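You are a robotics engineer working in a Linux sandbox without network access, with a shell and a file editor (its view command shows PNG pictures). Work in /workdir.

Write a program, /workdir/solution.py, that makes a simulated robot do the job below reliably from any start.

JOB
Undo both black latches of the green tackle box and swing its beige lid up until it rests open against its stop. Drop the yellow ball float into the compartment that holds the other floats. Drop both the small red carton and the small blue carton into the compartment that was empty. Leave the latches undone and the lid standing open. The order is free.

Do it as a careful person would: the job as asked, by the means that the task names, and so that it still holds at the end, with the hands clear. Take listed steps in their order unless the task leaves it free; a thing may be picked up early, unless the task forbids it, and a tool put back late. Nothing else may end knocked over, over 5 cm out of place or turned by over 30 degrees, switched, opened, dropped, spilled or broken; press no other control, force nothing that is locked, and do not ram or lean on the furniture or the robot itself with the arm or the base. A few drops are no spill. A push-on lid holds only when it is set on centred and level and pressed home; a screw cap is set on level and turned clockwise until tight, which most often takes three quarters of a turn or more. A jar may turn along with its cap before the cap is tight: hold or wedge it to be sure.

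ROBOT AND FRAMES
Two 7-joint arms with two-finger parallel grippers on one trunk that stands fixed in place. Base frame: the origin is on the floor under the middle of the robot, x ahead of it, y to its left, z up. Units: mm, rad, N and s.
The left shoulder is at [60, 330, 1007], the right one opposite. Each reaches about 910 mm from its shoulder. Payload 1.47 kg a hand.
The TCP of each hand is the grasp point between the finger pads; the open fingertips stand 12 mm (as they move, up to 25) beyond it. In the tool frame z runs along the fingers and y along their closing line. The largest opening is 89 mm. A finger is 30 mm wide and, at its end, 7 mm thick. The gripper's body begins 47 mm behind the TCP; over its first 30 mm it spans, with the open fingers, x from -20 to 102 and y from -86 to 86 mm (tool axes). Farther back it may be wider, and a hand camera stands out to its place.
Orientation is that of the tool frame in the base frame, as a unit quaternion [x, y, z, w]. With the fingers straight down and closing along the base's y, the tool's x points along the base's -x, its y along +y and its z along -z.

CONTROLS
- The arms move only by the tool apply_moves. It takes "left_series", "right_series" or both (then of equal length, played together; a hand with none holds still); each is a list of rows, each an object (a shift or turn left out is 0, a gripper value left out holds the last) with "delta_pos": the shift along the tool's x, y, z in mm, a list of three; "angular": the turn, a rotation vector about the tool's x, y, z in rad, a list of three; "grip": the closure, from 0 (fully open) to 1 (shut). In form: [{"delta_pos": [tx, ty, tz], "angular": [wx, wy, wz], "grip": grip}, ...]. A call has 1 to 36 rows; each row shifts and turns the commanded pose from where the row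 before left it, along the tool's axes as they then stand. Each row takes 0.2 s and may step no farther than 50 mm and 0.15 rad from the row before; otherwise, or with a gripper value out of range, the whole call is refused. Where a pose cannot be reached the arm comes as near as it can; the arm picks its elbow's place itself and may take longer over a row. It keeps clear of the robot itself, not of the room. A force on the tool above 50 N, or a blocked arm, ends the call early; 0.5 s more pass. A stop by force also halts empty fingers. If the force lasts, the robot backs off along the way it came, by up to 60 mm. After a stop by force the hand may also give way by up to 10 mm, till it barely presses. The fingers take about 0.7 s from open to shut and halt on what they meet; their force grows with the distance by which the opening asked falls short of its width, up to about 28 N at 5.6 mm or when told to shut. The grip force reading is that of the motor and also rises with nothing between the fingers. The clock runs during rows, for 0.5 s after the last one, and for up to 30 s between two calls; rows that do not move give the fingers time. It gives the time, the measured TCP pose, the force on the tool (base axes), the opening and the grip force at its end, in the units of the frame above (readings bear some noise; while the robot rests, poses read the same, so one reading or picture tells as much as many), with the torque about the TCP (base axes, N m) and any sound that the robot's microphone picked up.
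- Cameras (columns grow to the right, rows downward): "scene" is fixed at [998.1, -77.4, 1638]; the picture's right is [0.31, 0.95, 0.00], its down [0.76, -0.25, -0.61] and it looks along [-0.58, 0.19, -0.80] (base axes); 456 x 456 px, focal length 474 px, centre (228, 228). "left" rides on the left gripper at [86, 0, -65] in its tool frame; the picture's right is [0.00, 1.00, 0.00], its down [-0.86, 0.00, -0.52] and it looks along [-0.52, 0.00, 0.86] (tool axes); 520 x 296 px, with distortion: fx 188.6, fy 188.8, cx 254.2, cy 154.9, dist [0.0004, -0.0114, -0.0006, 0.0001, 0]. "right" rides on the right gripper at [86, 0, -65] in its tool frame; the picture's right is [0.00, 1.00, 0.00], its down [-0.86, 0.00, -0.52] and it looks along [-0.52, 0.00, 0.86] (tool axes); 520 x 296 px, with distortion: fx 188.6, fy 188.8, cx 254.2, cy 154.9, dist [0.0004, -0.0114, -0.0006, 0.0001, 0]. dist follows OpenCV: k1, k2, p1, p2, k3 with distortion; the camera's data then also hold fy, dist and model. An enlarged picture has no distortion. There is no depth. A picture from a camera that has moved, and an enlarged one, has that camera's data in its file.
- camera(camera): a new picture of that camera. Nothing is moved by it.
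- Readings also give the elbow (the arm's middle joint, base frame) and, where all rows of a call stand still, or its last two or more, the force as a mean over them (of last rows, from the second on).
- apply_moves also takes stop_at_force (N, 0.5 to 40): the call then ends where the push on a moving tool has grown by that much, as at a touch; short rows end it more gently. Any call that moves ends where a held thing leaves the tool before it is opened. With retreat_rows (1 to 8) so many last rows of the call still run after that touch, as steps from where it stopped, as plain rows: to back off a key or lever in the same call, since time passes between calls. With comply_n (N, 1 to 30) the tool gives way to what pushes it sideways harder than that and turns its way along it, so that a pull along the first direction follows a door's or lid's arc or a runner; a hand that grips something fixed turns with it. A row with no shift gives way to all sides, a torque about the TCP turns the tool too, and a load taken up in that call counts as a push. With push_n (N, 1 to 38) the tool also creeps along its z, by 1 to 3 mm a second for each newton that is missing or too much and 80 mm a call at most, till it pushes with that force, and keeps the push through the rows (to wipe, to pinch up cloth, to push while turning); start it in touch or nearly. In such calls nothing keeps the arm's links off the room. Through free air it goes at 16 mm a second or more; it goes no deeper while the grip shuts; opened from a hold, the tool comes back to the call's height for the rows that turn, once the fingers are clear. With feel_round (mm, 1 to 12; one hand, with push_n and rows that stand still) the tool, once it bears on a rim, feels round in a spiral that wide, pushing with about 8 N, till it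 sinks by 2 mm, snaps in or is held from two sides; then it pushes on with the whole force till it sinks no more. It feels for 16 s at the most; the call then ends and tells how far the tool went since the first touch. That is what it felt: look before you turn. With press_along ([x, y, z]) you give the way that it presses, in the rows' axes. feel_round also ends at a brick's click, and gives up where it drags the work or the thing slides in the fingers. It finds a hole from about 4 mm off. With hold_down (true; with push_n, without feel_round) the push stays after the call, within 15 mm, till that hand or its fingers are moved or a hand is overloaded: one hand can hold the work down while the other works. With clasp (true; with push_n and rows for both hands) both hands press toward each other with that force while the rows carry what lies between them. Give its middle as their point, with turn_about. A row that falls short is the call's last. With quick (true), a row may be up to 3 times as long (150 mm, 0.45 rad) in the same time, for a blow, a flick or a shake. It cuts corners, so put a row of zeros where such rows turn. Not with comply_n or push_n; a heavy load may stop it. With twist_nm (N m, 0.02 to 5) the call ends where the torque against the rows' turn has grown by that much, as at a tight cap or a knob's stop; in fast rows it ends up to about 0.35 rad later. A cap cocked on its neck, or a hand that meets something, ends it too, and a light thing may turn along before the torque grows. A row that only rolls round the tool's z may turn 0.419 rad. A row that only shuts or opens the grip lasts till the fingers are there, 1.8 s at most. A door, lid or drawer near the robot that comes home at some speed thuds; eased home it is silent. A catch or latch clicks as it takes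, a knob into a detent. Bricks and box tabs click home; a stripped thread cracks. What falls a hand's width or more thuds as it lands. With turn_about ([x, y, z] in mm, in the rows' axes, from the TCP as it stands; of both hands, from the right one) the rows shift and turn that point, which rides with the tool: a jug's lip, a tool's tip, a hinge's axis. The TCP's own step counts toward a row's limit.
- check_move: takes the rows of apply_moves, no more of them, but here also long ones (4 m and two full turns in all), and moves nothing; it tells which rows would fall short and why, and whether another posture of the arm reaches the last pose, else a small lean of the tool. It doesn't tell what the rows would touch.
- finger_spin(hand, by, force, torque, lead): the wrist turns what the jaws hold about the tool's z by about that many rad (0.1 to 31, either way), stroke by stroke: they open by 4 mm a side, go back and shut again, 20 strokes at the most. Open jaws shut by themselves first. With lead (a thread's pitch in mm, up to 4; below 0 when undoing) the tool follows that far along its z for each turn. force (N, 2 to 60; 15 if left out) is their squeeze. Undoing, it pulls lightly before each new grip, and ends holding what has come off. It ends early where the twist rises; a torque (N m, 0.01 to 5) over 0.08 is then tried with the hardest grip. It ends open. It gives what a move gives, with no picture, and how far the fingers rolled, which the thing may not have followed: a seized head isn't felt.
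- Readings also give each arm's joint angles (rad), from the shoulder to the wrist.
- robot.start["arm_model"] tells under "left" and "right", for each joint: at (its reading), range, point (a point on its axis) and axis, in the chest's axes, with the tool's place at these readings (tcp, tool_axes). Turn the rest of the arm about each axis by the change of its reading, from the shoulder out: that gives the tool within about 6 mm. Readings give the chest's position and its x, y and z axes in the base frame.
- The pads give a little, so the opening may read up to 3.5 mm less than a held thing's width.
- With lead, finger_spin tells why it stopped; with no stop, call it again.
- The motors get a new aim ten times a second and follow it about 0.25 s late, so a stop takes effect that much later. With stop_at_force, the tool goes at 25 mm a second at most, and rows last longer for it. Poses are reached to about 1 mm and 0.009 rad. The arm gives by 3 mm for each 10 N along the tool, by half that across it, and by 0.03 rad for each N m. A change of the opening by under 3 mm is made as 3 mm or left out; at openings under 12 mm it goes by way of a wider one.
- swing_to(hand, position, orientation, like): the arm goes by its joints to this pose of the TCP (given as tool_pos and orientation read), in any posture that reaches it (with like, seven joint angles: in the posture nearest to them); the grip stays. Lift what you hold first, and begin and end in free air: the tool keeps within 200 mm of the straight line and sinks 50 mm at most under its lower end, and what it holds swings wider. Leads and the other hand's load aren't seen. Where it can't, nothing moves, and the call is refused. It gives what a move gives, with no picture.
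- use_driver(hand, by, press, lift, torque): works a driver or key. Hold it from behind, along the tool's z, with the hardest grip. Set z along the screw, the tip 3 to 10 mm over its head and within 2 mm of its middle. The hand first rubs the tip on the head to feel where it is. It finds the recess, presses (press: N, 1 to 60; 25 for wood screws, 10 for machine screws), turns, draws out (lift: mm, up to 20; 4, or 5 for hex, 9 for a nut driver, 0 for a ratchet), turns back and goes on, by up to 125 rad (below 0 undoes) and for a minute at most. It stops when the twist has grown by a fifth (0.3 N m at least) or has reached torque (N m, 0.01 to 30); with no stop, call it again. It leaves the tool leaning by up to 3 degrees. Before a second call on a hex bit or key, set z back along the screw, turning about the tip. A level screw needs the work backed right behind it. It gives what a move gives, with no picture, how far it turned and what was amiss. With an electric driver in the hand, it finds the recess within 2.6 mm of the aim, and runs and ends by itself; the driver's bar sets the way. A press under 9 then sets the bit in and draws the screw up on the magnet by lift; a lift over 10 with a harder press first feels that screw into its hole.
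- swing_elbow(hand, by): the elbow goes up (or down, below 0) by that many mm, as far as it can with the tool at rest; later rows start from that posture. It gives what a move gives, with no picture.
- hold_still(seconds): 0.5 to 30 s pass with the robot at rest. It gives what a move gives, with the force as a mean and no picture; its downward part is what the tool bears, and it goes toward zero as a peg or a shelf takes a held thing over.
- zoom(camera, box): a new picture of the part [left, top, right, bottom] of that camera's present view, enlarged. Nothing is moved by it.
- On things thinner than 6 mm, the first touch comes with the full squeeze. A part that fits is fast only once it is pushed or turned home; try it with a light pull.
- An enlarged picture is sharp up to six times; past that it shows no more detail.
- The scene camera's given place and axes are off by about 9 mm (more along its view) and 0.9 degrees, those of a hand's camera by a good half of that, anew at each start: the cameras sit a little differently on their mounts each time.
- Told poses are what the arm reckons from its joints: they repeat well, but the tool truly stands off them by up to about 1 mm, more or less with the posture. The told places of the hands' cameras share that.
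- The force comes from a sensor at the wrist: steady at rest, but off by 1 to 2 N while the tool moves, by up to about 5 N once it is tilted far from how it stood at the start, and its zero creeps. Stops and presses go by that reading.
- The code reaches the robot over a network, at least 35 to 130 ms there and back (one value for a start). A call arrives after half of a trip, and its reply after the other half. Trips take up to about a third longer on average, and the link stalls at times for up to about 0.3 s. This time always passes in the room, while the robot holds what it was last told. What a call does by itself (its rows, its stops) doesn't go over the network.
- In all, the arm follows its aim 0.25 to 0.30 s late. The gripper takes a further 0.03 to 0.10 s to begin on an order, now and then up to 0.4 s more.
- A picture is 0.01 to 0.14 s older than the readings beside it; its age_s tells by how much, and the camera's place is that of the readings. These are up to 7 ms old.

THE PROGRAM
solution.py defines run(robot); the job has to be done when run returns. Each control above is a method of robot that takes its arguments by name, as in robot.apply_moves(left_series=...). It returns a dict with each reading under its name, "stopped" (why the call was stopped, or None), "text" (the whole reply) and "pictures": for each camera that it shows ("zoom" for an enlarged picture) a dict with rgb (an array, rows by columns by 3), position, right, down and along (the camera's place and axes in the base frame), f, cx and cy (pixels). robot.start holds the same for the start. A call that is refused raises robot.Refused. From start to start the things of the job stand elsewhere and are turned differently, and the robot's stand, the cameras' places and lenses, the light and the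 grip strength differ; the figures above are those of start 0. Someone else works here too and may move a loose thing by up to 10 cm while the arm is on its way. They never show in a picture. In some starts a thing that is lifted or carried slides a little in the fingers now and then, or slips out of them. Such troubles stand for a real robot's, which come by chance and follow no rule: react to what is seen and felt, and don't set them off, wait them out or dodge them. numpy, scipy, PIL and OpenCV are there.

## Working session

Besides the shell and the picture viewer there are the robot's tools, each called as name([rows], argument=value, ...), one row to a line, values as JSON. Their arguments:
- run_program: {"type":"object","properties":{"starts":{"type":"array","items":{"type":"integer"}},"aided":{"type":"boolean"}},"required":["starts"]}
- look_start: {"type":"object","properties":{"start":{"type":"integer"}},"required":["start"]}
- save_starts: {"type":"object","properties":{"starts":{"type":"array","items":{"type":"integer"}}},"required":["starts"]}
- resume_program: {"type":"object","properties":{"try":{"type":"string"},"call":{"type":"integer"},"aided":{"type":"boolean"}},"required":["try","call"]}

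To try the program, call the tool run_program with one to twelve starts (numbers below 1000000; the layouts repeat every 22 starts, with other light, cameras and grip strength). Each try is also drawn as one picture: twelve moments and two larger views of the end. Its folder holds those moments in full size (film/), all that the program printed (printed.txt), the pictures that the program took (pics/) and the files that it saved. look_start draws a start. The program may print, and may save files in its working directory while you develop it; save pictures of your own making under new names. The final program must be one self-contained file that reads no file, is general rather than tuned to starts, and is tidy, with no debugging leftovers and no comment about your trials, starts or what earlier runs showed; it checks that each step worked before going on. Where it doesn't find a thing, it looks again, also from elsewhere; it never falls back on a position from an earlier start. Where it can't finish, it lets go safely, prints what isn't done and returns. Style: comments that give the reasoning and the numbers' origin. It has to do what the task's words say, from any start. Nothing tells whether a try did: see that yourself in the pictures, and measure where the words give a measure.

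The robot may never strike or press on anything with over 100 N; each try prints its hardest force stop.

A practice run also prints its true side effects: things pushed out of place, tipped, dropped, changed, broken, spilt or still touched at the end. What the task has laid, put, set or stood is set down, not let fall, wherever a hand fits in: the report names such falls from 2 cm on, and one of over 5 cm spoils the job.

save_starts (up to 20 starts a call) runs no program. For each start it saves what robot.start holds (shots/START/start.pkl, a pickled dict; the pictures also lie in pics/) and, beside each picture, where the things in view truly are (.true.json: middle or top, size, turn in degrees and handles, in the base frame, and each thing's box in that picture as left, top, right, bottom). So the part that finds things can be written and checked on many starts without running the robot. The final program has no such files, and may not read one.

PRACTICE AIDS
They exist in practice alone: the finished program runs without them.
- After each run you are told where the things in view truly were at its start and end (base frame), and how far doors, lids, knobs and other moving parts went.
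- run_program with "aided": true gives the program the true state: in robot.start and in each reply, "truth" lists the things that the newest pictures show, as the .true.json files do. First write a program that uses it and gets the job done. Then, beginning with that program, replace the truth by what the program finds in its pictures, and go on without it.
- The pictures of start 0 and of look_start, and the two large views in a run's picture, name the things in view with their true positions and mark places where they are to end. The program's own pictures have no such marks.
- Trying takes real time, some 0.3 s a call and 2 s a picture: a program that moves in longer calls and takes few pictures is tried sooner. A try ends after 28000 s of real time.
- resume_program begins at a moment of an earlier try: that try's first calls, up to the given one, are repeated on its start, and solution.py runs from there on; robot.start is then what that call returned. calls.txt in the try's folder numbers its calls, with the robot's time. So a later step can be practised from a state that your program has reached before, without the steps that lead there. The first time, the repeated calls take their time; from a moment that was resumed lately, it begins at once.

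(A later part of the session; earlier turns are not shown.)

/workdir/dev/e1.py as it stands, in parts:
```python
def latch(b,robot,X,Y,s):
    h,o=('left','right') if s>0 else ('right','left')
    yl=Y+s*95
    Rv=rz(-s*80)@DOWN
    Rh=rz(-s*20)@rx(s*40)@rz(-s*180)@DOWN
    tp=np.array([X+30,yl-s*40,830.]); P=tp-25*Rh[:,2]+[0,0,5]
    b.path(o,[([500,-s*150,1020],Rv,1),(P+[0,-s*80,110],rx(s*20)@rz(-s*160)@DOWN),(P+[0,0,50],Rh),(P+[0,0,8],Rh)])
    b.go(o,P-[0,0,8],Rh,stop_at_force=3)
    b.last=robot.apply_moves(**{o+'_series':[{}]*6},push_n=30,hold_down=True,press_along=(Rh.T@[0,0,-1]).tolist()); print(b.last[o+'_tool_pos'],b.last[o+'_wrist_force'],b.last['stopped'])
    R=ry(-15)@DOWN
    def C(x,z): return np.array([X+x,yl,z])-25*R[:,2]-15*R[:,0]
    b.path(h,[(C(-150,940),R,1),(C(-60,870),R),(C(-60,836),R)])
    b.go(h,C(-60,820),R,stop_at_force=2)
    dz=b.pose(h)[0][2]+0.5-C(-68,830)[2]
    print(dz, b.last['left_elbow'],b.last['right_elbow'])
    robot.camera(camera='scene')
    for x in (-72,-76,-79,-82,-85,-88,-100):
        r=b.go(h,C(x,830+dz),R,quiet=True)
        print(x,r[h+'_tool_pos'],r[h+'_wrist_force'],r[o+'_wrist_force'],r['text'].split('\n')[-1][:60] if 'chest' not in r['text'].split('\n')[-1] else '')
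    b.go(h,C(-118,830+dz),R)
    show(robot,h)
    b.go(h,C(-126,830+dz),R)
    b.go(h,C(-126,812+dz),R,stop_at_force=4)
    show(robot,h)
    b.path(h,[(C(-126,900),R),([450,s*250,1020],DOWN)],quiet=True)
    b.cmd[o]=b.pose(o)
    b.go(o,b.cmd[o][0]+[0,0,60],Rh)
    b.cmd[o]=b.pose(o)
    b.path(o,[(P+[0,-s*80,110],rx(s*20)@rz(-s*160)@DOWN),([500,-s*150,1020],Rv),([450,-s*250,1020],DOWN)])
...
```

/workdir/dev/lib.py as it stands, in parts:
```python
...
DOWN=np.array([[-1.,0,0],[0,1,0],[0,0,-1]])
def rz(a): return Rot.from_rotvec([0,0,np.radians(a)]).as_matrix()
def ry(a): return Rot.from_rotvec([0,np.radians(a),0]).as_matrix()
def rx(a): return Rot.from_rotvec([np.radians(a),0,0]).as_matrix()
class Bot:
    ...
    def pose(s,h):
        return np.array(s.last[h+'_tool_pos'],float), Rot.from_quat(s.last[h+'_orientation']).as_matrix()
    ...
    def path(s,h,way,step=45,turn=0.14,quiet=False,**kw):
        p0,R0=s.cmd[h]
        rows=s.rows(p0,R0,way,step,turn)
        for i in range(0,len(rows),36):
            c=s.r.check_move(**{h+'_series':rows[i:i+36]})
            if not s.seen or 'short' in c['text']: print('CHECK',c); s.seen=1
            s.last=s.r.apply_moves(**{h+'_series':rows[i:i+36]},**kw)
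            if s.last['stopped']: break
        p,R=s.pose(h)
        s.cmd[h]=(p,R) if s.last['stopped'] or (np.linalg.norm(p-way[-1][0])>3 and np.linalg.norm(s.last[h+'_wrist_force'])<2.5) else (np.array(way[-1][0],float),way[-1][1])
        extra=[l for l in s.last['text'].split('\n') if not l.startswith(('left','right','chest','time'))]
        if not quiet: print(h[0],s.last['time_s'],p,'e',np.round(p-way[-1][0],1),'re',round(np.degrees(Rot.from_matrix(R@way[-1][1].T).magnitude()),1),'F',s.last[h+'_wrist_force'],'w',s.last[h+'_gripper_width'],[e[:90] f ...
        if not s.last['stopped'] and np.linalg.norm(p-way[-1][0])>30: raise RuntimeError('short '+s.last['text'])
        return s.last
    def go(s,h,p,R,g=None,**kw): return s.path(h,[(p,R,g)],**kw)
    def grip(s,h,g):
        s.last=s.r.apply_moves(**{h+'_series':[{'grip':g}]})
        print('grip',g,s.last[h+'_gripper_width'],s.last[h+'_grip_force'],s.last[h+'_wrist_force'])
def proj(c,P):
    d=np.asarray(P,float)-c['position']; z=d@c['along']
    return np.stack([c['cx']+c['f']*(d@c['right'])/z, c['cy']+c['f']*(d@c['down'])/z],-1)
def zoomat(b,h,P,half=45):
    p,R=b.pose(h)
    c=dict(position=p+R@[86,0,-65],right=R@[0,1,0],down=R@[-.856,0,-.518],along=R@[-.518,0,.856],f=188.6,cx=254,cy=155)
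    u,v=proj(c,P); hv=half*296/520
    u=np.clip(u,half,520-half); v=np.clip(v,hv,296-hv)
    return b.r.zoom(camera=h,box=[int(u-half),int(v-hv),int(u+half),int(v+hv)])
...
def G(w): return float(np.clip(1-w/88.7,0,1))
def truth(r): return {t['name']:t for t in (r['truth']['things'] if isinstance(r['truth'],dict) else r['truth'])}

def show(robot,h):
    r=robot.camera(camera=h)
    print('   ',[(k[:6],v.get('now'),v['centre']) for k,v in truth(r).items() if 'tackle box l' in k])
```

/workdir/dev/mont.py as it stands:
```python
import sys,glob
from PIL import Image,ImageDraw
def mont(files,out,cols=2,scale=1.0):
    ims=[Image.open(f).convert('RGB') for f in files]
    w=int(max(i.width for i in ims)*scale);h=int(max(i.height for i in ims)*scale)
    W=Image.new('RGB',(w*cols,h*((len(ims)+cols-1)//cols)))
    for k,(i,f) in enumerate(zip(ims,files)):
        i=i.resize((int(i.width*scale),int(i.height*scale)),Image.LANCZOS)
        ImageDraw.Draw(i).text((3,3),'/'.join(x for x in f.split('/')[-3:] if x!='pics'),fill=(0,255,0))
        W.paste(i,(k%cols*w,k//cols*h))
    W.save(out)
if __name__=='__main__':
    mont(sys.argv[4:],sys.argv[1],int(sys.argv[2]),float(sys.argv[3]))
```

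```bash
cd /workdir; d=$(ls -d runs/* | tail -1); cat $d/printed.txt | cut -c1-260 | head -42; ls $d $d/pics/*.png | tr '\n' ' '
```

```text
CHECK {'stopped': None, 'text': 'every row is in reach', 'every row is in reach': '', 'truth': [{'name': 'left tackle box latch', 'centre': [561.0, 195.0, 823.0], 'handles': [[555.0, 195.0, 833.0]], 'moves': 'turns', 'axis': [0.0, -1.0, 0.0], 'pivot': [561.0, 
r 10.3 [674.9 140.8 864.5] e [0.4 0.9 2.3] re 0.1 F [0.3, 0.0, -0.4] w 0.0 []
r 11.8 [675.2 140.8 852.8] e [0.7 0.9 6.6] re 0.1 F [0.1, 0.2, 0.1] w 0.0 ['stopped in row 1 (right hand): the force on the tool changed by as much as was asked; the ']
[677.2, 142.1, 851.7] [-9.3, -5.8, 28.6] None
l 15.7 [597.  194.6 864.2] e [-1.  -0.4  0.2] re 0.5 F [0.1, -0.5, 0.1] w 0.0 []
l 17.0 [597.4 194.8 857.6] e [-0.6 -0.2  9.6] re 0.4 F [1.0, 0.2, 1.2] w 0.0 ['stopped in row 1 (left hand): the force on the tool changed by as much as was asked; the c']
0.06956866623556834 [172.0, 246.0, 1270.0] [254.1, -147.9, 1140.9]
-72 [587.0, 194.8, 857.7] [0.3, 0.0, -0.2] [-7.5, -4.8, 29.3] 
-76 [582.8, 194.3, 858.4] [0.3, -0.4, 0.1] [-7.2, -4.6, 29.0] 
-79 [582.1, 195.0, 858.7] [6.0, -0.4, -0.1] [-7.4, -4.7, 28.9] 
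-82 [581.4, 195.0, 859.7] [9.5, -0.8, -0.1] [-7.2, -4.4, 29.0] 
-85 [573.5, 195.1, 858.4] [0.0, 0.1, 0.0] [-7.0, -4.4, 28.8] 
-88 [571.0, 195.0, 857.8] [0.3, -0.2, -0.1] [-6.5, -4.2, 28.7] 
-100 [558.4, 195.0, 858.5] [0.1, -0.2, 0.0] [-6.4, -3.9, 28.7] 
l 24.5 [540.2 194.5 857.9] e [ 0.2 -0.5 -0.2] re 0.4 F [-0.1, 0.1, 0.1] w 0.0 []
    [('left t', 52.7, [548.0, 197.0, 815.0]), ('right ', -0.0, [564.0, 7.0, 823.0]), ('tackle', -0.0, [652.0, 102.0, 826.0])]
l 25.4 [532.4 194.3 858.6] e [ 0.4 -0.7  0.5] re 0.4 F [0.0, -0.2, 0.1] w 0.0 []
l 26.7 [532.5 194.9 851.6] e [ 0.5 -0.1 11.5] re 0.4 F [0.0, 0.0, 0.0] w 0.0 ['stopped in row 1 (left hand): the force on the tool changed by as much as was asked; the c']
    [('left t', 57.1, [548.0, 197.0, 814.0]), ('right ', -0.0, [564.0, 7.0, 823.0]), ('tackle', -0.0, [652.0, 102.0, 826.0])]
r 29.4 [675.4 140.8 881.5] e [ -3.1  -2.1 -30.4] re 1.9 F [-0.2, 0.4, -0.4] w 0.0 []
Traceback (most recent call last):
  File "solution.py", line 92, in run
    latch(b,robot,X,Y,1)
    ~~~~~^^^^^^^^^^^^^^^
  File "solution.py", line 85, in latch
    b.go(o,b.cmd[o][0]+[0,0,60],Rh)
    ~~~~^^^^^^^^^^^^^^^^^^^^^^^^^^^
  File "solution.py", line 39, in go
    def go(s,h,p,R,g=None,**kw): return s.path(h,[(p,R,g)],**kw)
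                                        ~~~~~~^^^^^^^^^^^^^^^^^^
  File "solution.py", line 37, in path
    if not s.last['stopped'] and np.linalg.norm(p-way[-1][0])>30: raise RuntimeError('short '+s.last['text'])
                                                                  ^^^^^^^^^^^^^^^^^^^^^^^^^^^^^^^^^^^^^^^^^^^
RuntimeError: short time_s: 29.4
left_tool_pos: [450.9, 249.6, 1019.9]
left_orientation: [0.0, 1.0, 0.001, -0.001]
left_wrist_force: [0.3, 0.0, 0.1]
left_moment: [-0.03, 0.05, 0.01]
runs/010_start4/pics/000_left.png runs/010_start4/pics/000_right.png runs/010_start4/pics/000_scene.png runs/010_start4/pics/016_scene.png runs/010_start4/pics/034_left.png runs/010_start4/pics/039_left.png  runs/010_start4: calls.txt film film.png pics printed.txt solution.py 
```

```bash
cd /workdir; python3 - <<'E'
s=open('dev/lib.py').read()
s=s.replace("if not s.seen or 'short' in c['text']: print('CHECK',c); s.seen=1","if 'every row is in reach' not in c['text']: print('CHECK',c['text'][:400])")
s=s.replace(">30: raise RuntimeError('short '+s.last['text'])",">45: raise RuntimeError('short')")
open('dev/lib.py','w').write(s)
s=open('dev/e1.py').read()
a=s.index("    b.go(h,C(-118");b=s.index("    b.path(h,[(C(-126,900)")
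s=s[:a]+'''    b.go(h,C(-113,830+dz),R)
    b.go(h,C(-128,814+dz),R,stop_at_force=4)
    show(robot,h)
'''+s[b:]
s=s.replace("r=b.go(h,C(x,830+dz),R,quiet=True)\n        print(x,r[h+'_tool_pos'],r[h+'_wrist_force'],r[o+'_wrist_force'],","r=b.go(h,C(x,830+dz),R,quiet=True)\n        print(x,r[h+'_wrist_force'],")
open('dev/e1.py','w').write(s)
E
cat dev/lib.py dev/e1.py > solution.py
```

```text
(no output)
```

run_program(starts=[4], aided=true)

```text
start 4: the program ran to its end; ended at 96 s after 118 calls; force stops 0; side effects: none; picture: runs/011_start4/film.png
truly, at the start (base frame, mm): left tackle box latch middle [561.0, 195.0, 823.0], turned to -0.0 degrees (shut 0.0, open 80.0); right tackle box latch middle [561.0, 5.0, 823.0], turned to -0.0 degrees (shut 0.0, open 80.0); tackle box lid middle [649.0, 100.0, 827.0], turned to -0.0 degrees (shut 0.0, open 104.0); fishing float middle [548.0, -362.0, 778.0], turned -136.0 degrees; carton of swivels middle [579.0, -447.0, 770.0], turned 170.0 degrees; carton of snaps middle [609.0, 318.0, 770.0], turned -6.0 degrees
truly, at the end (base frame, mm): left tackle box latch middle [548.0, 194.0, 812.0], turned to 63.8 degrees (shut 0.0, open 80.0); right tackle box latch middle [548.0, 4.0, 807.0], turned to 80.0 degrees (shut 0.0, open 80.0); tackle box lid middle [768.0, 100.0, 907.0], turned to 104.0 degrees (shut 0.0, open 104.0); fishing float middle [548.0, -362.0, 778.0], turned -136.0 degrees; tackle box float compartment top [656.0, 99.0, 764.0], turned -90.0 degrees; carton of swivels middle [579.0, -447.0, 770.0], turned 170.0 degrees; tackle box flasher compartment top [656.0, -3.0, 764.0], turned -90.0 degrees; carton of snaps middle [609.0, 318.0, 770.0], turned -6.0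 degrees; fishing float middle [655.0, 104.0, 782.0], turned -91.0 degrees; fishing float middle [706.0, 92.0, 782.0], turned -169.0 degrees; tackle box middle [656.0, 100.0, 791.0], turned -90.0 degrees; fishing float middle [606.0, 82.0, 782.0], turned -28.0 degrees; medium lead sinker middle [682.0, 193.0, 772.0], turned -95.0 degrees; large lead sinker middle [714.0, 197.0, 774.0], turned -80.0 degrees; medium lead sinker middle [654.0, 208.0, 772.0], turned -80.0 degrees; small lead sinker middle [622.0, 200.0, 770.0], turned -99.0 degrees
truly, parts that move: left tackle box latch turns from 0 (shut) to 80 (open) degrees: -0 at the start, -0 to 63.8 on the way, 63.8 at the end; right tackle box latch turns from 0 (shut) to 80 (open) degrees: -0 at the start, -0 to 80 on the way, 80 at the end; tackle box lid turns from 0 (shut) to 104 (open) degrees: -0 at the start, -0 to 104 on the way, 104 at the end
 0.0, 0.9] w 0.0 []
    [('left t', 63.7, [548.0, 194.0, 812.0]), ('right ', 80.0, [546.0, 4.0, 807.0]), ('tackle', -0.0, [653.0, 99.0, 826.0])]
l 63.5 [676.2  59.  888. ] e [ -1.1   0.9 -23.2] re 1.7 F [-0.1, 0.0, -0.5] w 0.0 []
l 69.6 [ 448.8  250.1 1019.4] e [-1.2  0.1 -0.6] re 0.6 F [0.0, -0.3, -0.1] w 0.0 []
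l 71.7 [524.8  98.  860.9] e [-0.5 -1.  -0.8] re 0.2 F [0.4, -0.6, 0.0] w 78.8 []
l 73.6 [544.8  98.7 841.6] e [-0.5 -0.3 -0.1] re 0.1 F [0.1, -0.3, -0.3] w 78.8 []
grip 0.3686583990980834 60.0 16.5 [-0.5, -0.8, 0.1]
l 76.4 [545.5  98.6 856.7] e [-0.9 -0.4 -0.8] re 0.1 F [0.2, -1.5, -1.7] w 60.0 []
l 78.0 [552.7  98.4 888.7] e [-0.  -0.6  0.3] re 0.1 F [0.7, -1.9, -1.3] w 60.0 []
l 79.6 [571.5  98.8 930.4] e [-0.5 -0.2 -1.1] re 0.3 F [0.6, -0.7, -1.9] w 60.0 []
    [('left t', 63.8, [548.0, 195.0, 812.0]), ('right ', 80.0, [547.0, 5.0, 807.0]), ('tackle', 29.4, [667.0, 100.0, 869.0])]
l 81.3 [601.3  98.6 967.5] e [-0.5 -0.4 -0.7] re 0.3 F [1.1, -1.0, -2.8] w 60.0 []
l 83.0 [638.7  98.8 995.5] e [-1.4 -0.2 -0.5] re 0.3 F [-0.2, 0.1, -1.3] w 60.0 []
    [('left t', 63.8, [548.0, 194.0, 812.0]), ('right ', 80.0, [548.0, 4.0, 807.0]), ('tackle', 58.6, [700.0, 100.0, 900.0])]
l 84.6 [ 683.9   99.  1014.2] e [-1.6  0.   0.3] re 0.5 F [-0.7, 0.6, 0.8] w 60.0 []
l 86.3 [ 732.3   99.1 1021. ] e [-1.5  0.1  1.2] re 0.2 F [-0.1, 0.8, 2.8] w 60.0 []
    [('left t', 63.8, [548.0, 194.0, 812.0]), ('right ', 80.0, [548.0, 4.0, 807.0]), ('tackle', 88.4, [745.0, 100.0, 910.0])]
l 87.6 [ 758.6   99.2 1019.5] e [-1.   0.2  1.6] re 0.3 F [0.5, 1.4, 2.9] w 60.0 []
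l 88.6 [ 771.7   99.  1017.4] e [-0.7  0.   1.8] re 0.4 F [0.8, 0.8, 3.1] w 60.0 []
    [('left t', 63.8, [548.0, 194.0, 812.0]), ('right ', 80.0, [548.0, 4.0, 807.0]), ('tackle', 100.4, [763.0, 100.0, 908.0])]
l 89.5 [ 777.6   99.4 1016. ] e [-1.1  0.4  1.9] re 0.3 F [0.7, 0.2, 3.1] w 60.0 []
l 90.3 [ 783.2   99.3 1014.7] e [-1.7  0.3  2.3] re 0.2 F [-0.7, 0.8, 3.7] w 60.0 []
    [('left t', 63.8, [548.0, 194.0, 812.0]), ('right ', 80.0, [548.0, 4.0, 807.0]), ('tackle', 104.0, [768.0, 100.0, 906.0])]
grip 0 88.8 0.2 [0.2, -0.4, 0.1]
l 92.8 [ 752.1   98.3 1063.1] e [-1.7 -0.7 -0.6] re 0.2 F [0.4, -0.3, -0.5] w 88.8 []
l 94.3 [ 599.2   98.4 1001.1] e [-0.8 -0.6  1.1] re 0.7 F [0.1, -0.3, 0.2] w 88.8 []
    [('left t', 63.8, [548.0, 194.0, 812.0]), ('right ', 80.0, [548.0, 4.0, 807.0]), ('tackle', 104.0, [768.0, 100.0, 907.0])]
l 96.3 [679.   98.7 931.1] e [-1.  -0.3  1.1] re 0.4 F [0.4, -0.3, -0.2] w 88.8 []
```

```bash
cd /workdir; d=$(ls -d runs/* | tail -1); cat $d/printed.txt | cut -c1-160 | sed -n '12,52p'; ls $d $d/pics/*.png | tr '\n' ' ';  python3 dev/mont.py m.png 3 1.0 $(ls $d/pics/0*.png | tail -9)
```

```text
-88 [0.4, 0.1, 0.0] 
-100 [0.1, -0.2, 0.0] 
l 24.5 [545.2 194.8 858.2] e [ 0.2 -0.2  0.1] re 0.4 F [0.3, -0.2, -0.3] w 0.0 []
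l 25.7 [542.  194.7 854.4] e [12.  -0.3 12.3] re 0.4 F [0.3, -0.3, 0.2] w 0.0 ['stopped in row 1 (left hand): the force on the tool changed by as much as was as
    [('left t', 63.7, [546.0, 197.0, 812.0]), ('right ', -0.0, [564.0, 7.0, 823.0]), ('tackle', -0.0, [652.0, 102.0, 826.0])]
r 29.2 [676.4 141.1 881. ] e [ -1.6  -1.6 -30.9] re 2.0 F [0.1, 0.3, -1.3] w 0.0 []
r 36.0 [ 448.7 -249.6 1019.2] e [-1.3  0.4 -0.8] re 0.6 F [-0.1, 0.3, 0.1] w 0.0 []
l 43.0 [674.8  59.3 862.4] e [ 0.3 -0.8  0.2] re 0.1 F [0.0, -0.1, -0.4] w 0.0 []
l 44.5 [674.8  59.7 852. ] e [ 0.3 -0.4  5.8] re 0.2 F [-0.2, -0.4, 0.7] w 0.0 ['stopped in row 1 (left hand): the force on the tool changed by as much as was a
[677.0, 59.1, 851.0] [-9.7, 2.9, 29.3] None
r 49.1 [598.1   5.6 865.4] e [0.1 0.6 1.4] re 0.4 F [0.1, 0.2, 0.1] w 0.0 []
r 50.4 [597.7   5.2 858.4] e [-0.3  0.2 10.4] re 0.4 F [-0.3, -0.7, 1.9] w 0.0 ['stopped in row 1 (right hand): the force on the tool changed by as much as was 
0.8695686662355229 [245.8, 212.9, 1208.0] [189.9, -182.0, 1230.2]
-72 [0.1, 0.5, -0.1] 
-76 [3.3, 0.7, 0.2] 
-79 [7.3, 1.5, 0.3] 
-82 [13.1, 3.3, 0.4] 
-85 [16.8, 3.5, 0.2] 
-88 [0.4, 0.4, 0.5] 
-100 [0.4, 0.3, 0.1] 
r 58.0 [546.3   5.4 858.6] e [ 1.3  0.4 -0.3] re 0.3 F [0.0, -0.1, 0.3] w 0.0 []
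r 59.7 [530.8   4.9 842.7] e [ 0.8 -0.1 -0.2] re 0.3 F [-0.1, 0.0, 0.9] w 0.0 []
    [('left t', 63.7, [548.0, 194.0, 812.0]), ('right ', 80.0, [546.0, 4.0, 807.0]), ('tackle', -0.0, [653.0, 99.0, 826.0])]
l 63.5 [676.2  59.  888. ] e [ -1.1   0.9 -23.2] re 1.7 F [-0.1, 0.0, -0.5] w 0.0 []
l 69.6 [ 448.8  250.1 1019.4] e [-1.2  0.1 -0.6] re 0.6 F [0.0, -0.3, -0.1] w 0.0 []
l 71.7 [524.8  98.  860.9] e [-0.5 -1.  -0.8] re 0.2 F [0.4, -0.6, 0.0] w 78.8 []
l 73.6 [544.8  98.7 841.6] e [-0.5 -0.3 -0.1] re 0.1 F [0.1, -0.3, -0.3] w 78.8 []
grip 0.3686583990980834 60.0 16.5 [-0.5, -0.8, 0.1]
l 76.4 [545.5  98.6 856.7] e [-0.9 -0.4 -0.8] re 0.1 F [0.2, -1.5, -1.7] w 60.0 []
l 78.0 [552.7  98.4 888.7] e [-0.  -0.6  0.3] re 0.1 F [0.7, -1.9, -1.3] w 60.0 []
l 79.6 [571.5  98.8 930.4] e [-0.5 -0.2 -1.1] re 0.3 F [0.6, -0.7, -1.9] w 60.0 []
    [('left t', 63.8, [548.0, 195.0, 812.0]), ('right ', 80.0, [547.0, 5.0, 807.0]), ('tackle', 29.4, [667.0, 100.0, 869.0])]
l 81.3 [601.3  98.6 967.5] e [-0.5 -0.4 -0.7] re 0.3 F [1.1, -1.0, -2.8] w 60.0 []
l 83.0 [638.7  98.8 995.5] e [-1.4 -0.2 -0.5] re 0.3 F [-0.2, 0.1, -1.3] w 60.0 []
    [('left t', 63.8, [548.0, 194.0, 812.0]), ('right ', 80.0, [548.0, 4.0, 807.0]), ('tackle', 58.6, [700.0, 100.0, 900.0])]
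l 84.6 [ 683.9   99.  1014.2] e [-1.6  0.   0.3] re 0.5 F [-0.7, 0.6, 0.8] w 60.0 []
l 86.3 [ 732.3   99.1 1021. ] e [-1.5  0.1  1.2] re 0.2 F [-0.1, 0.8, 2.8] w 60.0 []
    [('left t', 63.8, [548.0, 194.0, 812.0]), ('right ', 80.0, [548.0, 4.0, 807.0]), ('tackle', 88.4, [745.0, 100.0, 910.0])]
l 87.6 [ 758.6   99.2 1019.5] e [-1.   0.2  1.6] re 0.3 F [0.5, 1.4, 2.9] w 60.0 []
l 88.6 [ 771.7   99.  1017.4] e [-0.7  0.   1.8] re 0.4 F [0.8, 0.8, 3.1] w 60.0 []
    [('left t', 63.8, [548.0, 194.0, 812.0]), ('right ', 80.0, [548.0, 4.0, 807.0]), ('tackle', 100.4, [763.0, 100.0, 908.0])]
runs/011_start4/pics/000_left.png runs/011_start4/pics/000_right.png runs/011_start4/pics/000_scene.png runs/011_start4/pics/016_scene.png runs/011_start4/pics/036_left.png runs/011_start4/pics/056_scene.png runs/011_start4/pics/076_right.png runs/011_start4/pics/085_scene.png runs/011_start4/pics/092_left.png runs/011_start4/pics/099_left.png runs/011_start4/pics/105_left.png runs/011_start4/pics/110_left.png runs/011_start4/pics/116_left.png runs/011_start4/pics/121_left.png runs/011_start4/pics/128_left.png runs/011_start4/pics/131_left.png runs/011_start4/pics/132_scene.png  runs/011_start4: calls.txt film film.png pics printed.txt solution.py truth.pkl 
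```

View /workdir/m.png

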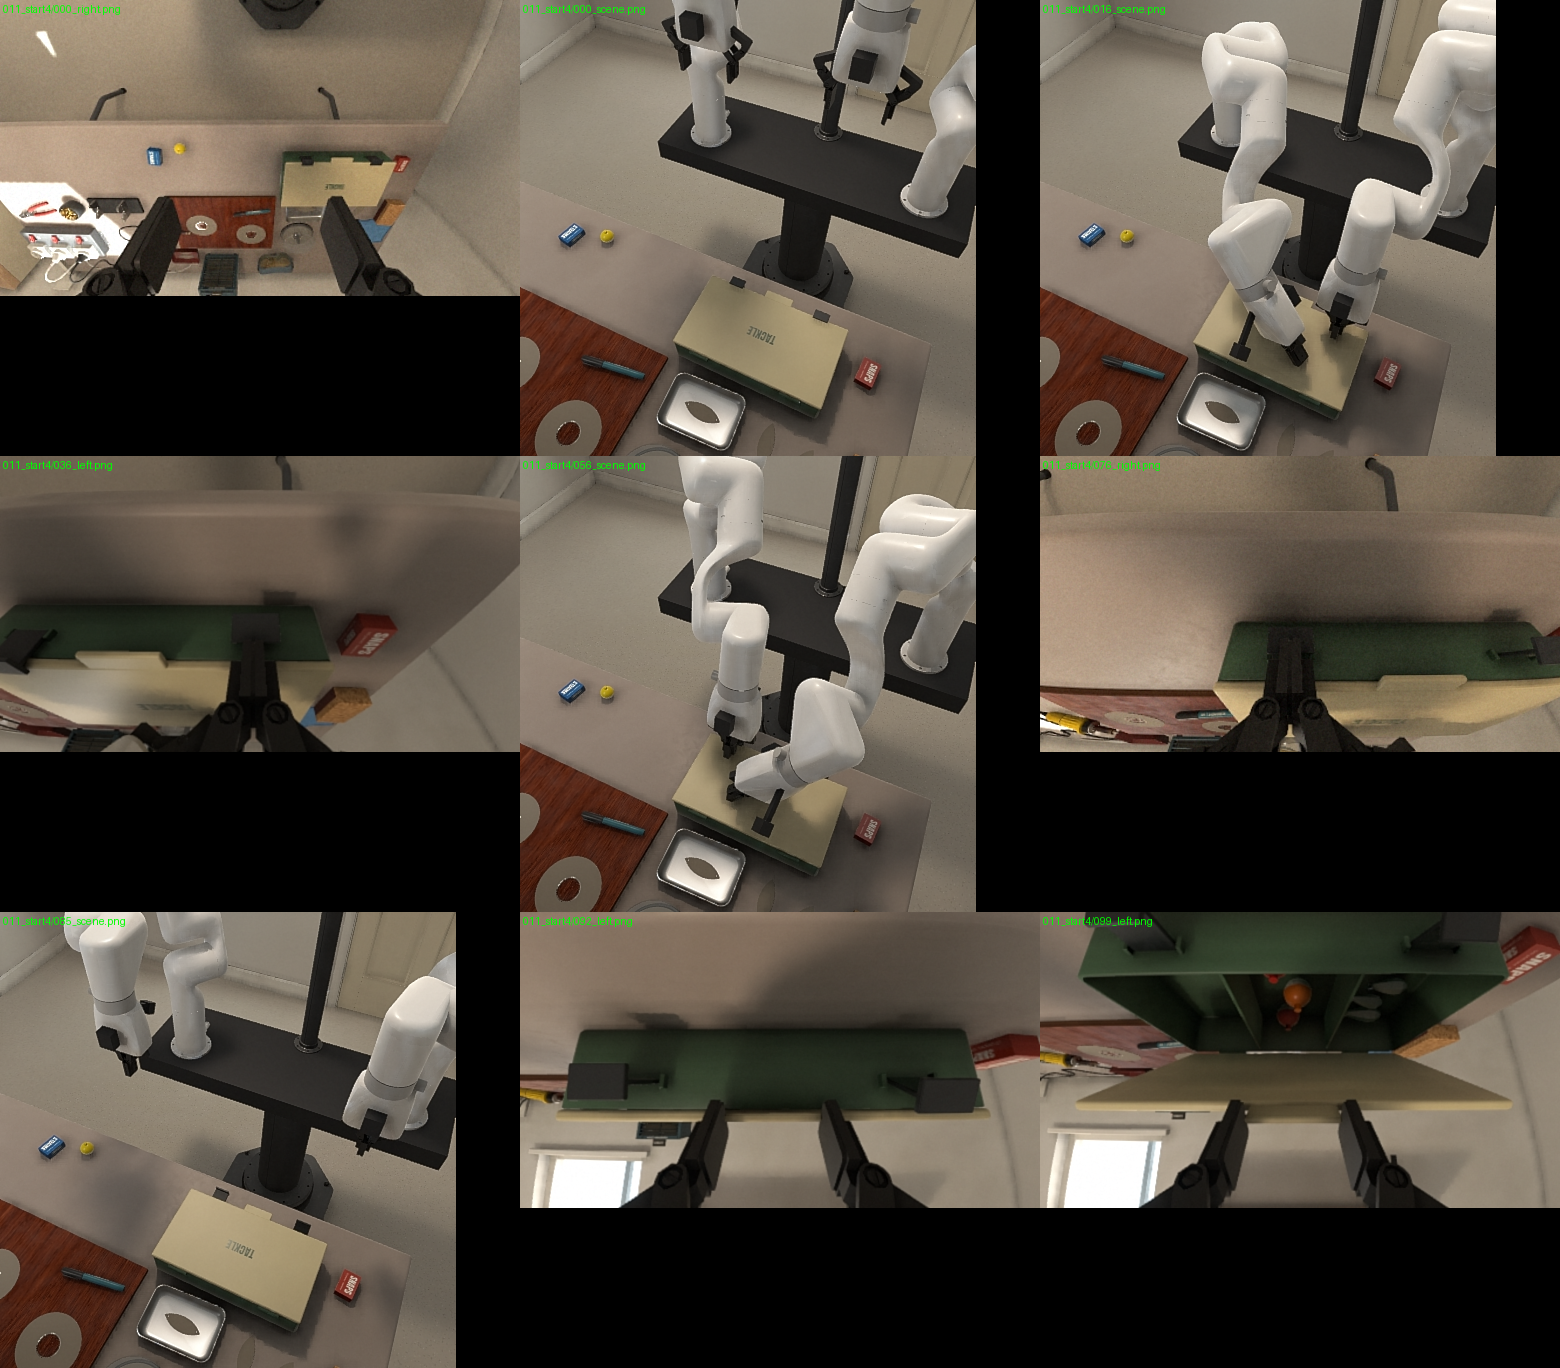

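```bash
cd /workdir; d=runs/011_start4; python3 dev/mont.py m.png 2 1.4 $d/pics/{116,128,131}_left.png; python3 -c "
import pickle
for t in pickle.load(open('$d/truth.pkl','rb')):
    if t['centre' if 'centre' in t else 'top'][0]<790: print({k:v for k,v in t.items() if k not in('box','axis','handles')})"
```

```text
{'name': 'left tackle box latch', 'centre': [548.0, 194.0, 812.0], 'moves': 'turns', 'pivot': [566.0, 194.0, 803.0], 'now': 63.8, 'shut_open': [0.0, 80.0]}
{'name': 'right tackle box latch', 'centre': [548.0, 4.0, 807.0], 'moves': 'turns', 'pivot': [567.0, 4.0, 803.0], 'now': 80.0, 'shut_open': [0.0, 80.0]}
{'name': 'tackle box lid', 'centre': [768.0, 100.0, 907.0], 'moves': 'turns', 'pivot': [743.0, 100.0, 822.0], 'now': 104.0, 'shut_open': [0.0, 104.0]}
{'name': 'fishing float', 'centre': [548.0, -362.0, 778.0], 'size': [32.0, 30.0, 37.0], 'yaw': -136.0, 'tilt': 0, 'foot_top_z': [760.0, 797.0]}
{'name': 'tackle box float compartment', 'top': [656.0, 99.0, 764.0], 'size': [94.0, 158.0], 'yaw': -90.0}
{'name': 'carton of swivels', 'centre': [579.0, -447.0, 770.0], 'size': [52.0, 36.0, 20.0], 'yaw': 170.0, 'tilt': 0, 'foot_top_z': [760.0, 780.0]}
{'name': 'tackle box flasher compartment', 'top': [656.0, -3.0, 764.0], 'size': [94.0, 158.0], 'yaw': -90.0}
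{'name': 'carton of snaps', 'centre': [609.0, 318.0, 770.0], 'size': [52.0, 36.0, 20.0], 'yaw': -6.0, 'tilt': 0, 'foot_top_z': [760.0, 780.0]}
{'name': 'fishing float', 'centre': [655.0, 104.0, 782.0], 'size': [32.0, 30.0, 37.0], 'yaw': -91.0, 'tilt': 0, 'foot_top_z': [764.0, 801.0]}
{'name': 'fishing float', 'centre': [706.0, 92.0, 782.0], 'size': [32.0, 30.0, 37.0], 'yaw': -169.0, 'tilt': 0, 'foot_top_z': [764.0, 801.0]}
{'name': 'tackle box', 'centre': [656.0, 100.0, 791.0], 'size': [310.0, 170.0, 62.0], 'yaw': -90.0, 'tilt': 0, 'foot_top_z': [760.0, 822.0]}
{'name': 'fishing float', 'centre': [606.0, 82.0, 782.0], 'size': [32.0, 30.0, 37.0], 'yaw': -28.0, 'tilt': 0, 'foot_top_z': [764.0, 801.0]}
{'name': 'medium lead sinker', 'centre': [682.0, 193.0, 772.0], 'size': [45.0, 18.0, 16.0], 'yaw': -95.0, 'tilt': 0, 'foot_top_z': [764.0, 780.0]}
{'name': 'large lead sinker', 'centre': [714.0, 197.0, 774.0], 'size': [57.0, 23.0, 20.0], 'yaw': -80.0, 'tilt': 0, 'foot_top_z': [764.0, 784.0]}
{'name': 'medium lead sinker', 'centre': [654.0, 208.0, 772.0], 'size': [45.0, 18.0, 16.0], 'yaw': -80.0, 'tilt': 0, 'foot_top_z': [764.0, 780.0]}
{'name': 'small lead sinker', 'centre': [622.0, 200.0, 770.0], 'size': [36.0, 14.0, 12.0], 'yaw': -99.0, 'tilt': 0, 'foot_top_z': [764.0, 776.0]}
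```

View /workdir/m.png

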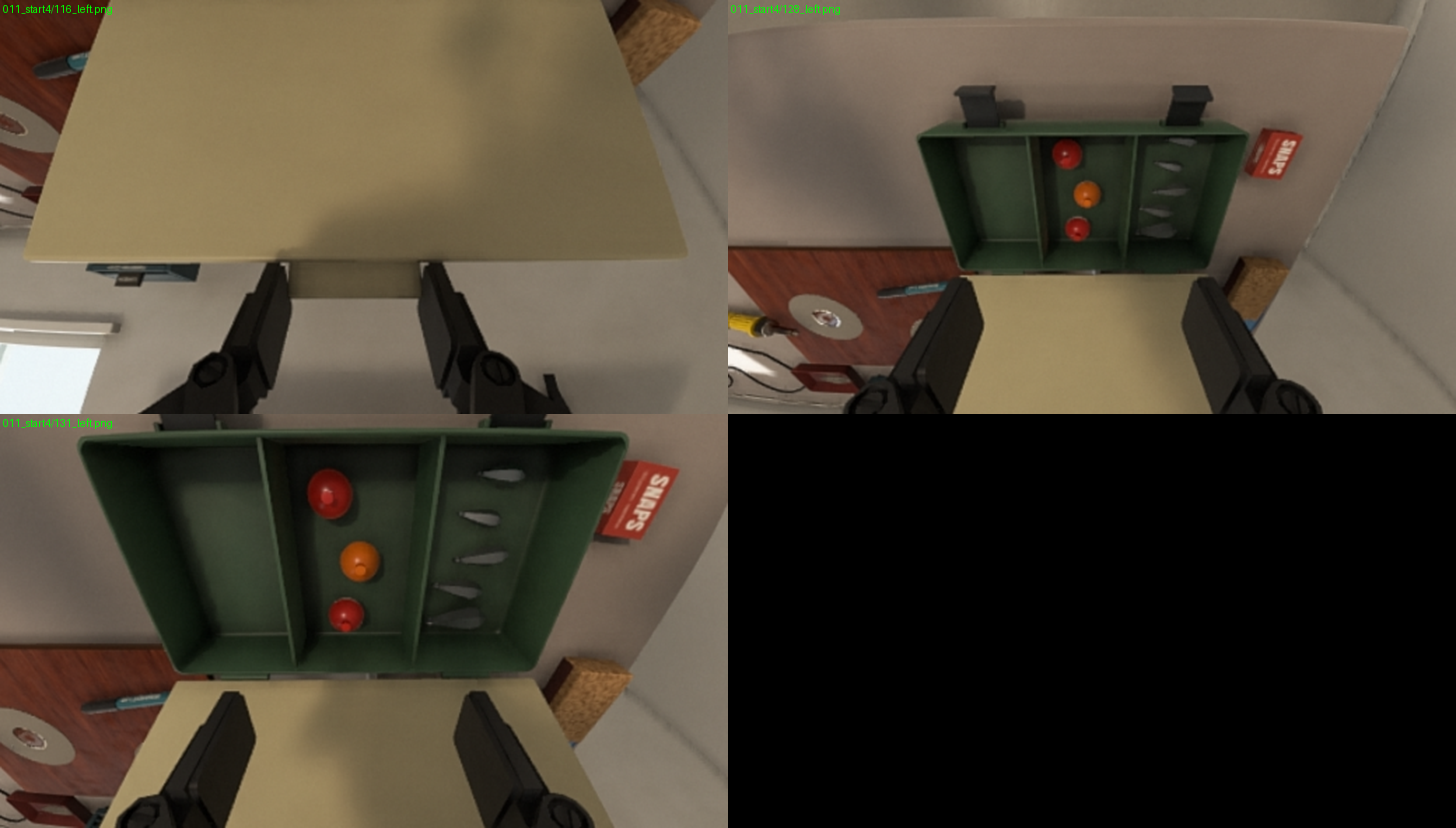

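```bash
cd /workdir; cp dev/e1.py dev/e_open.py; cat > dev/e2.py <<'E'
def run(robot):
    b=Bot(robot)
    b.go('left',[350,330,1150],DOWN,quiet=True)
    sc=robot.start['pictures']['scene']; out=[]
    P=np.array([640,-40,1120.])
    def snap():
        p,R=b.pose('right'); u,v=proj(sc,p-55*R[:,2])
        r=robot.zoom(camera='scene',box=[int(u-75),int(v-75),int(u+75),int(v+75)])
        out.append((r['pictures']['zoom'],p,R,b.last['right_gripper_width']))
    R=ry(-50)@DOWN
    b.go('right',P,R)
    for w in (88.7,62,44,0):
        b.grip('right',G(w)); snap()
    b.go('right',P,R@rz(90),G(44)); snap()
    pickle.dump(out,open('hand.pkl','wb'))
E
cat dev/lib.py dev/e2.py > solution.py
```

```text
(no output)
```

run_program(starts=[2], aided=true)

```text
start 2: the program ran to its end; ended at 13 s after 15 calls; force stops 0; side effects: none; picture: runs/012_start2/film.png
truly, at the start (base frame, mm): left tackle box latch middle [561.0, 145.0, 823.0], turned to -0.0 degrees (shut 0.0, open 80.0); right tackle box latch middle [561.0, -45.0, 823.0], turned to -0.0 degrees (shut 0.0, open 80.0); tackle box lid middle [649.0, 50.0, 827.0], turned to -0.0 degrees (shut 0.0, open 104.0); fishing float middle [704.0, -279.0, 778.0], turned -114.0 degrees; carton of swivels middle [501.0, -407.0, 770.0], turned 56.0 degrees; carton of snaps middle [639.0, 248.0, 770.0], turned 31.0 degrees
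truly, at the end (base frame, mm): left tackle box latch middle [561.0, 145.0, 823.0], turned to -0.0 degrees (shut 0.0, open 80.0); right tackle box latch middle [561.0, -45.0, 823.0], turned to -0.0 degrees (shut 0.0, open 80.0); tackle box lid middle [649.0, 50.0, 827.0], turned to -0.0 degrees (shut 0.0, open 104.0); fishing float middle [704.0, -279.0, 778.0], turned -114.0 degrees; tackle box float compartment top [650.0, 49.0, 764.0], turned -90.0 degrees; carton of swivels middle [501.0, -407.0, 770.0], turned 56.0 degrees; carton of snaps middle [639.0, 248.0, 770.0], turned 31.0 degrees; tackle box middle [650.0, 50.0, 791.0], turned -90.0 degrees; steel dish middle [815.0, 0.0, 771.0], turned -87.0 degrees; pierced flasher leaf middle [816.0, 0.0, 765.0], turned -85.0 degrees; marker pen middle [816.0, -194.0, 779.0], turned -169.0 degrees; rough flasher leaf middle [815.0, 134.0, 761.0], turned -70.0 degrees; marker cap middle [825.0, -246.0, 780.0], turned -169.0 degrees
truly, parts that move: left tackle box latch turns from 0 (shut) to 80 (open) degrees: -0 at the start, -0 to -0 on the way, -0 at the end; right tackle box latch turns from 0 (shut) to 80 (open) degrees: -0 at the start, -0 to -0 on the way, -0 at the end; tackle box lid turns from 0 (shut) to 104 (open) degrees: -0 at the start, -0 to -0 on the way, -0 at the end
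r 4.2 [ 639.4  -39.5 1119.5] e [-0.6  0.5 -0.5] re 0.3 F [-0.8, 0.1, -0.4] w 88.7 []
grip 0.0 88.7 0.0 [-0.7, -0.2, -0.2]
grip 0.30101465614430667 62.0 0.0 [-0.7, -0.2, -0.3]
grip 0.503945885005637 44.0 0.0 [-0.7, -0.2, -0.3]
grip 1.0 0.0 22.6 [-0.7, -0.3, -0.3]
r 12.6 [ 639.7  -39.5 1119.6] e [-0.3  0.5 -0.4] re 0.2 F [-0.6, -0.2, -0.1] w 44.3 []
```

```bash
cd /workdir; cat > dev/hv.py <<'E'
import pickle,glob,sys; sys.path.insert(0,'dev')
from lib import *
o=pickle.load(open(sorted(glob.glob('runs/*/hand.pkl'))[-1],'rb'))
ims=[]
for k,(c,p,R,w) in enumerate(o):
    a=np.arange(-110,110,.4); z=np.arange(-150,40,.4)
    A,Z=np.meshgrid(a,z)
    ax=R[:,1] if k<4 else R[:,0]
    uv=proj(c,p+A[...,None]*ax+Z[...,None]*R[:,2]).astype('f4')
    im=cv2.remap(c['rgb'],uv[...,0],uv[...,1],cv2.INTER_LINEAR)
    im=(255*(im/255.)**.55).astype('u1')
    ov=im.copy()
    for g in range(-100,110,20):
        cv2.line(ov,(int((g+110)/.4),0),(int((g+110)/.4),999),(0,255,0),1); cv2.putText(im,str(g),(int((g+110)/.4),470),0,.35,(255,255,0))
    for g in range(-140,40,20):
        cv2.line(ov,(0,int((g+150)/.4)),(999,int((g+150)/.4)),(0,255,0),1); cv2.putText(im,str(g),(0,int((g+150)/.4)),0,.35,(255,255,0))
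    ims.append(cv2.addWeighted(im,.7,ov,.3,0))
ims.append(ims[0]*0)
cv2.imwrite('m.png',np.vstack([np.hstack(ims[:3]),np.hstack(ims[3:])])[...,::-1])
E
python3 dev/hv.py
```

```text
(no output)
```

View /workdir/m.png

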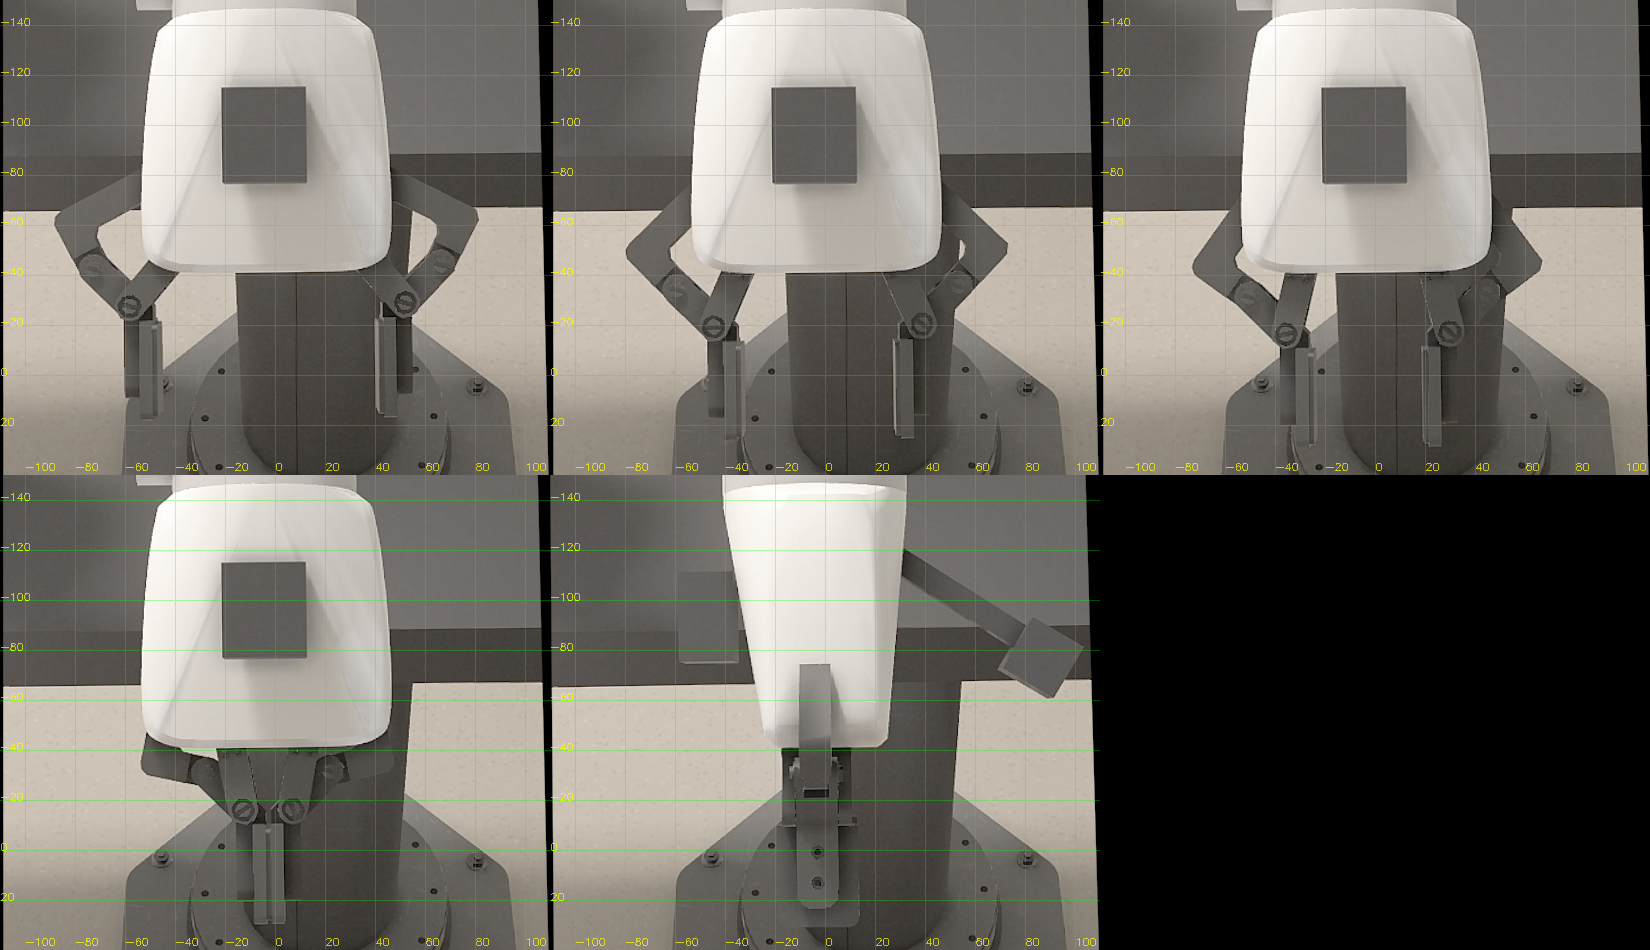

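```bash
cd /workdir; cat > dev/e3.py <<'E'
def view_pose(target,R,D,off=20):
    d=R@np.array([-np.sin(np.radians(off)),0,np.cos(np.radians(off))])
    return np.array(target,float)-D*d-R@np.array([86,0,-65.])
def run(robot):
    b=Bot(robot); out=[]
    T=truth(robot.start); X,Y,_=T['tackle box lid']['centre']; X+=1
    def snap(h,tag):
        r=robot.camera(camera=h); p,R=b.pose(h)
        out.append(dict(hand=h,tag=tag,pic=r['pictures'][h],p=p,R=R,w=b.last[h+'_gripper_width']))
    for h,o,s in (('left','right',1),('right','left',-1)):
        b.go(o,[380,-s*300,1120],DOWN,quiet=True)
        C=[X-10,Y,830]
        for tag,R,D in (('C',ry(-25)@DOWN,270),('A',ry(-5)@DOWN,290),('B',rz(s*-15)@rx(-s*35)@rz(s*90)@DOWN,310),('D',ry(-42)@rz(s*170)@DOWN,300)):
            b.go(h,view_pose(C,R,D),R,quiet=True); snap(h,tag)
        b.path(h,[([480,s*200,1050],rz(s*85)@DOWN),([480,s*250,1020],DOWN)],quiet=True)
        for n in ('fishing float','carton of swivels','carton of snaps'):
            c=np.array(T[n]['centre'])
            if (c[1]>Y)!=(s>0): continue
            R=ry(-5)@DOWN
            b.go(h,view_pose(c,R,240),R,quiet=True); snap(h,n)
            r=zoomat(b,h,c,60); out.append(dict(out[-1],pic=r['pictures']['zoom'],tag=n+' zoom'))
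    pickle.dump(dict(views=out,truth=T,start=robot.start),open('data.pkl','wb'))
E
cat dev/lib.py dev/e3.py > solution.py
```

```text
(no output)
```

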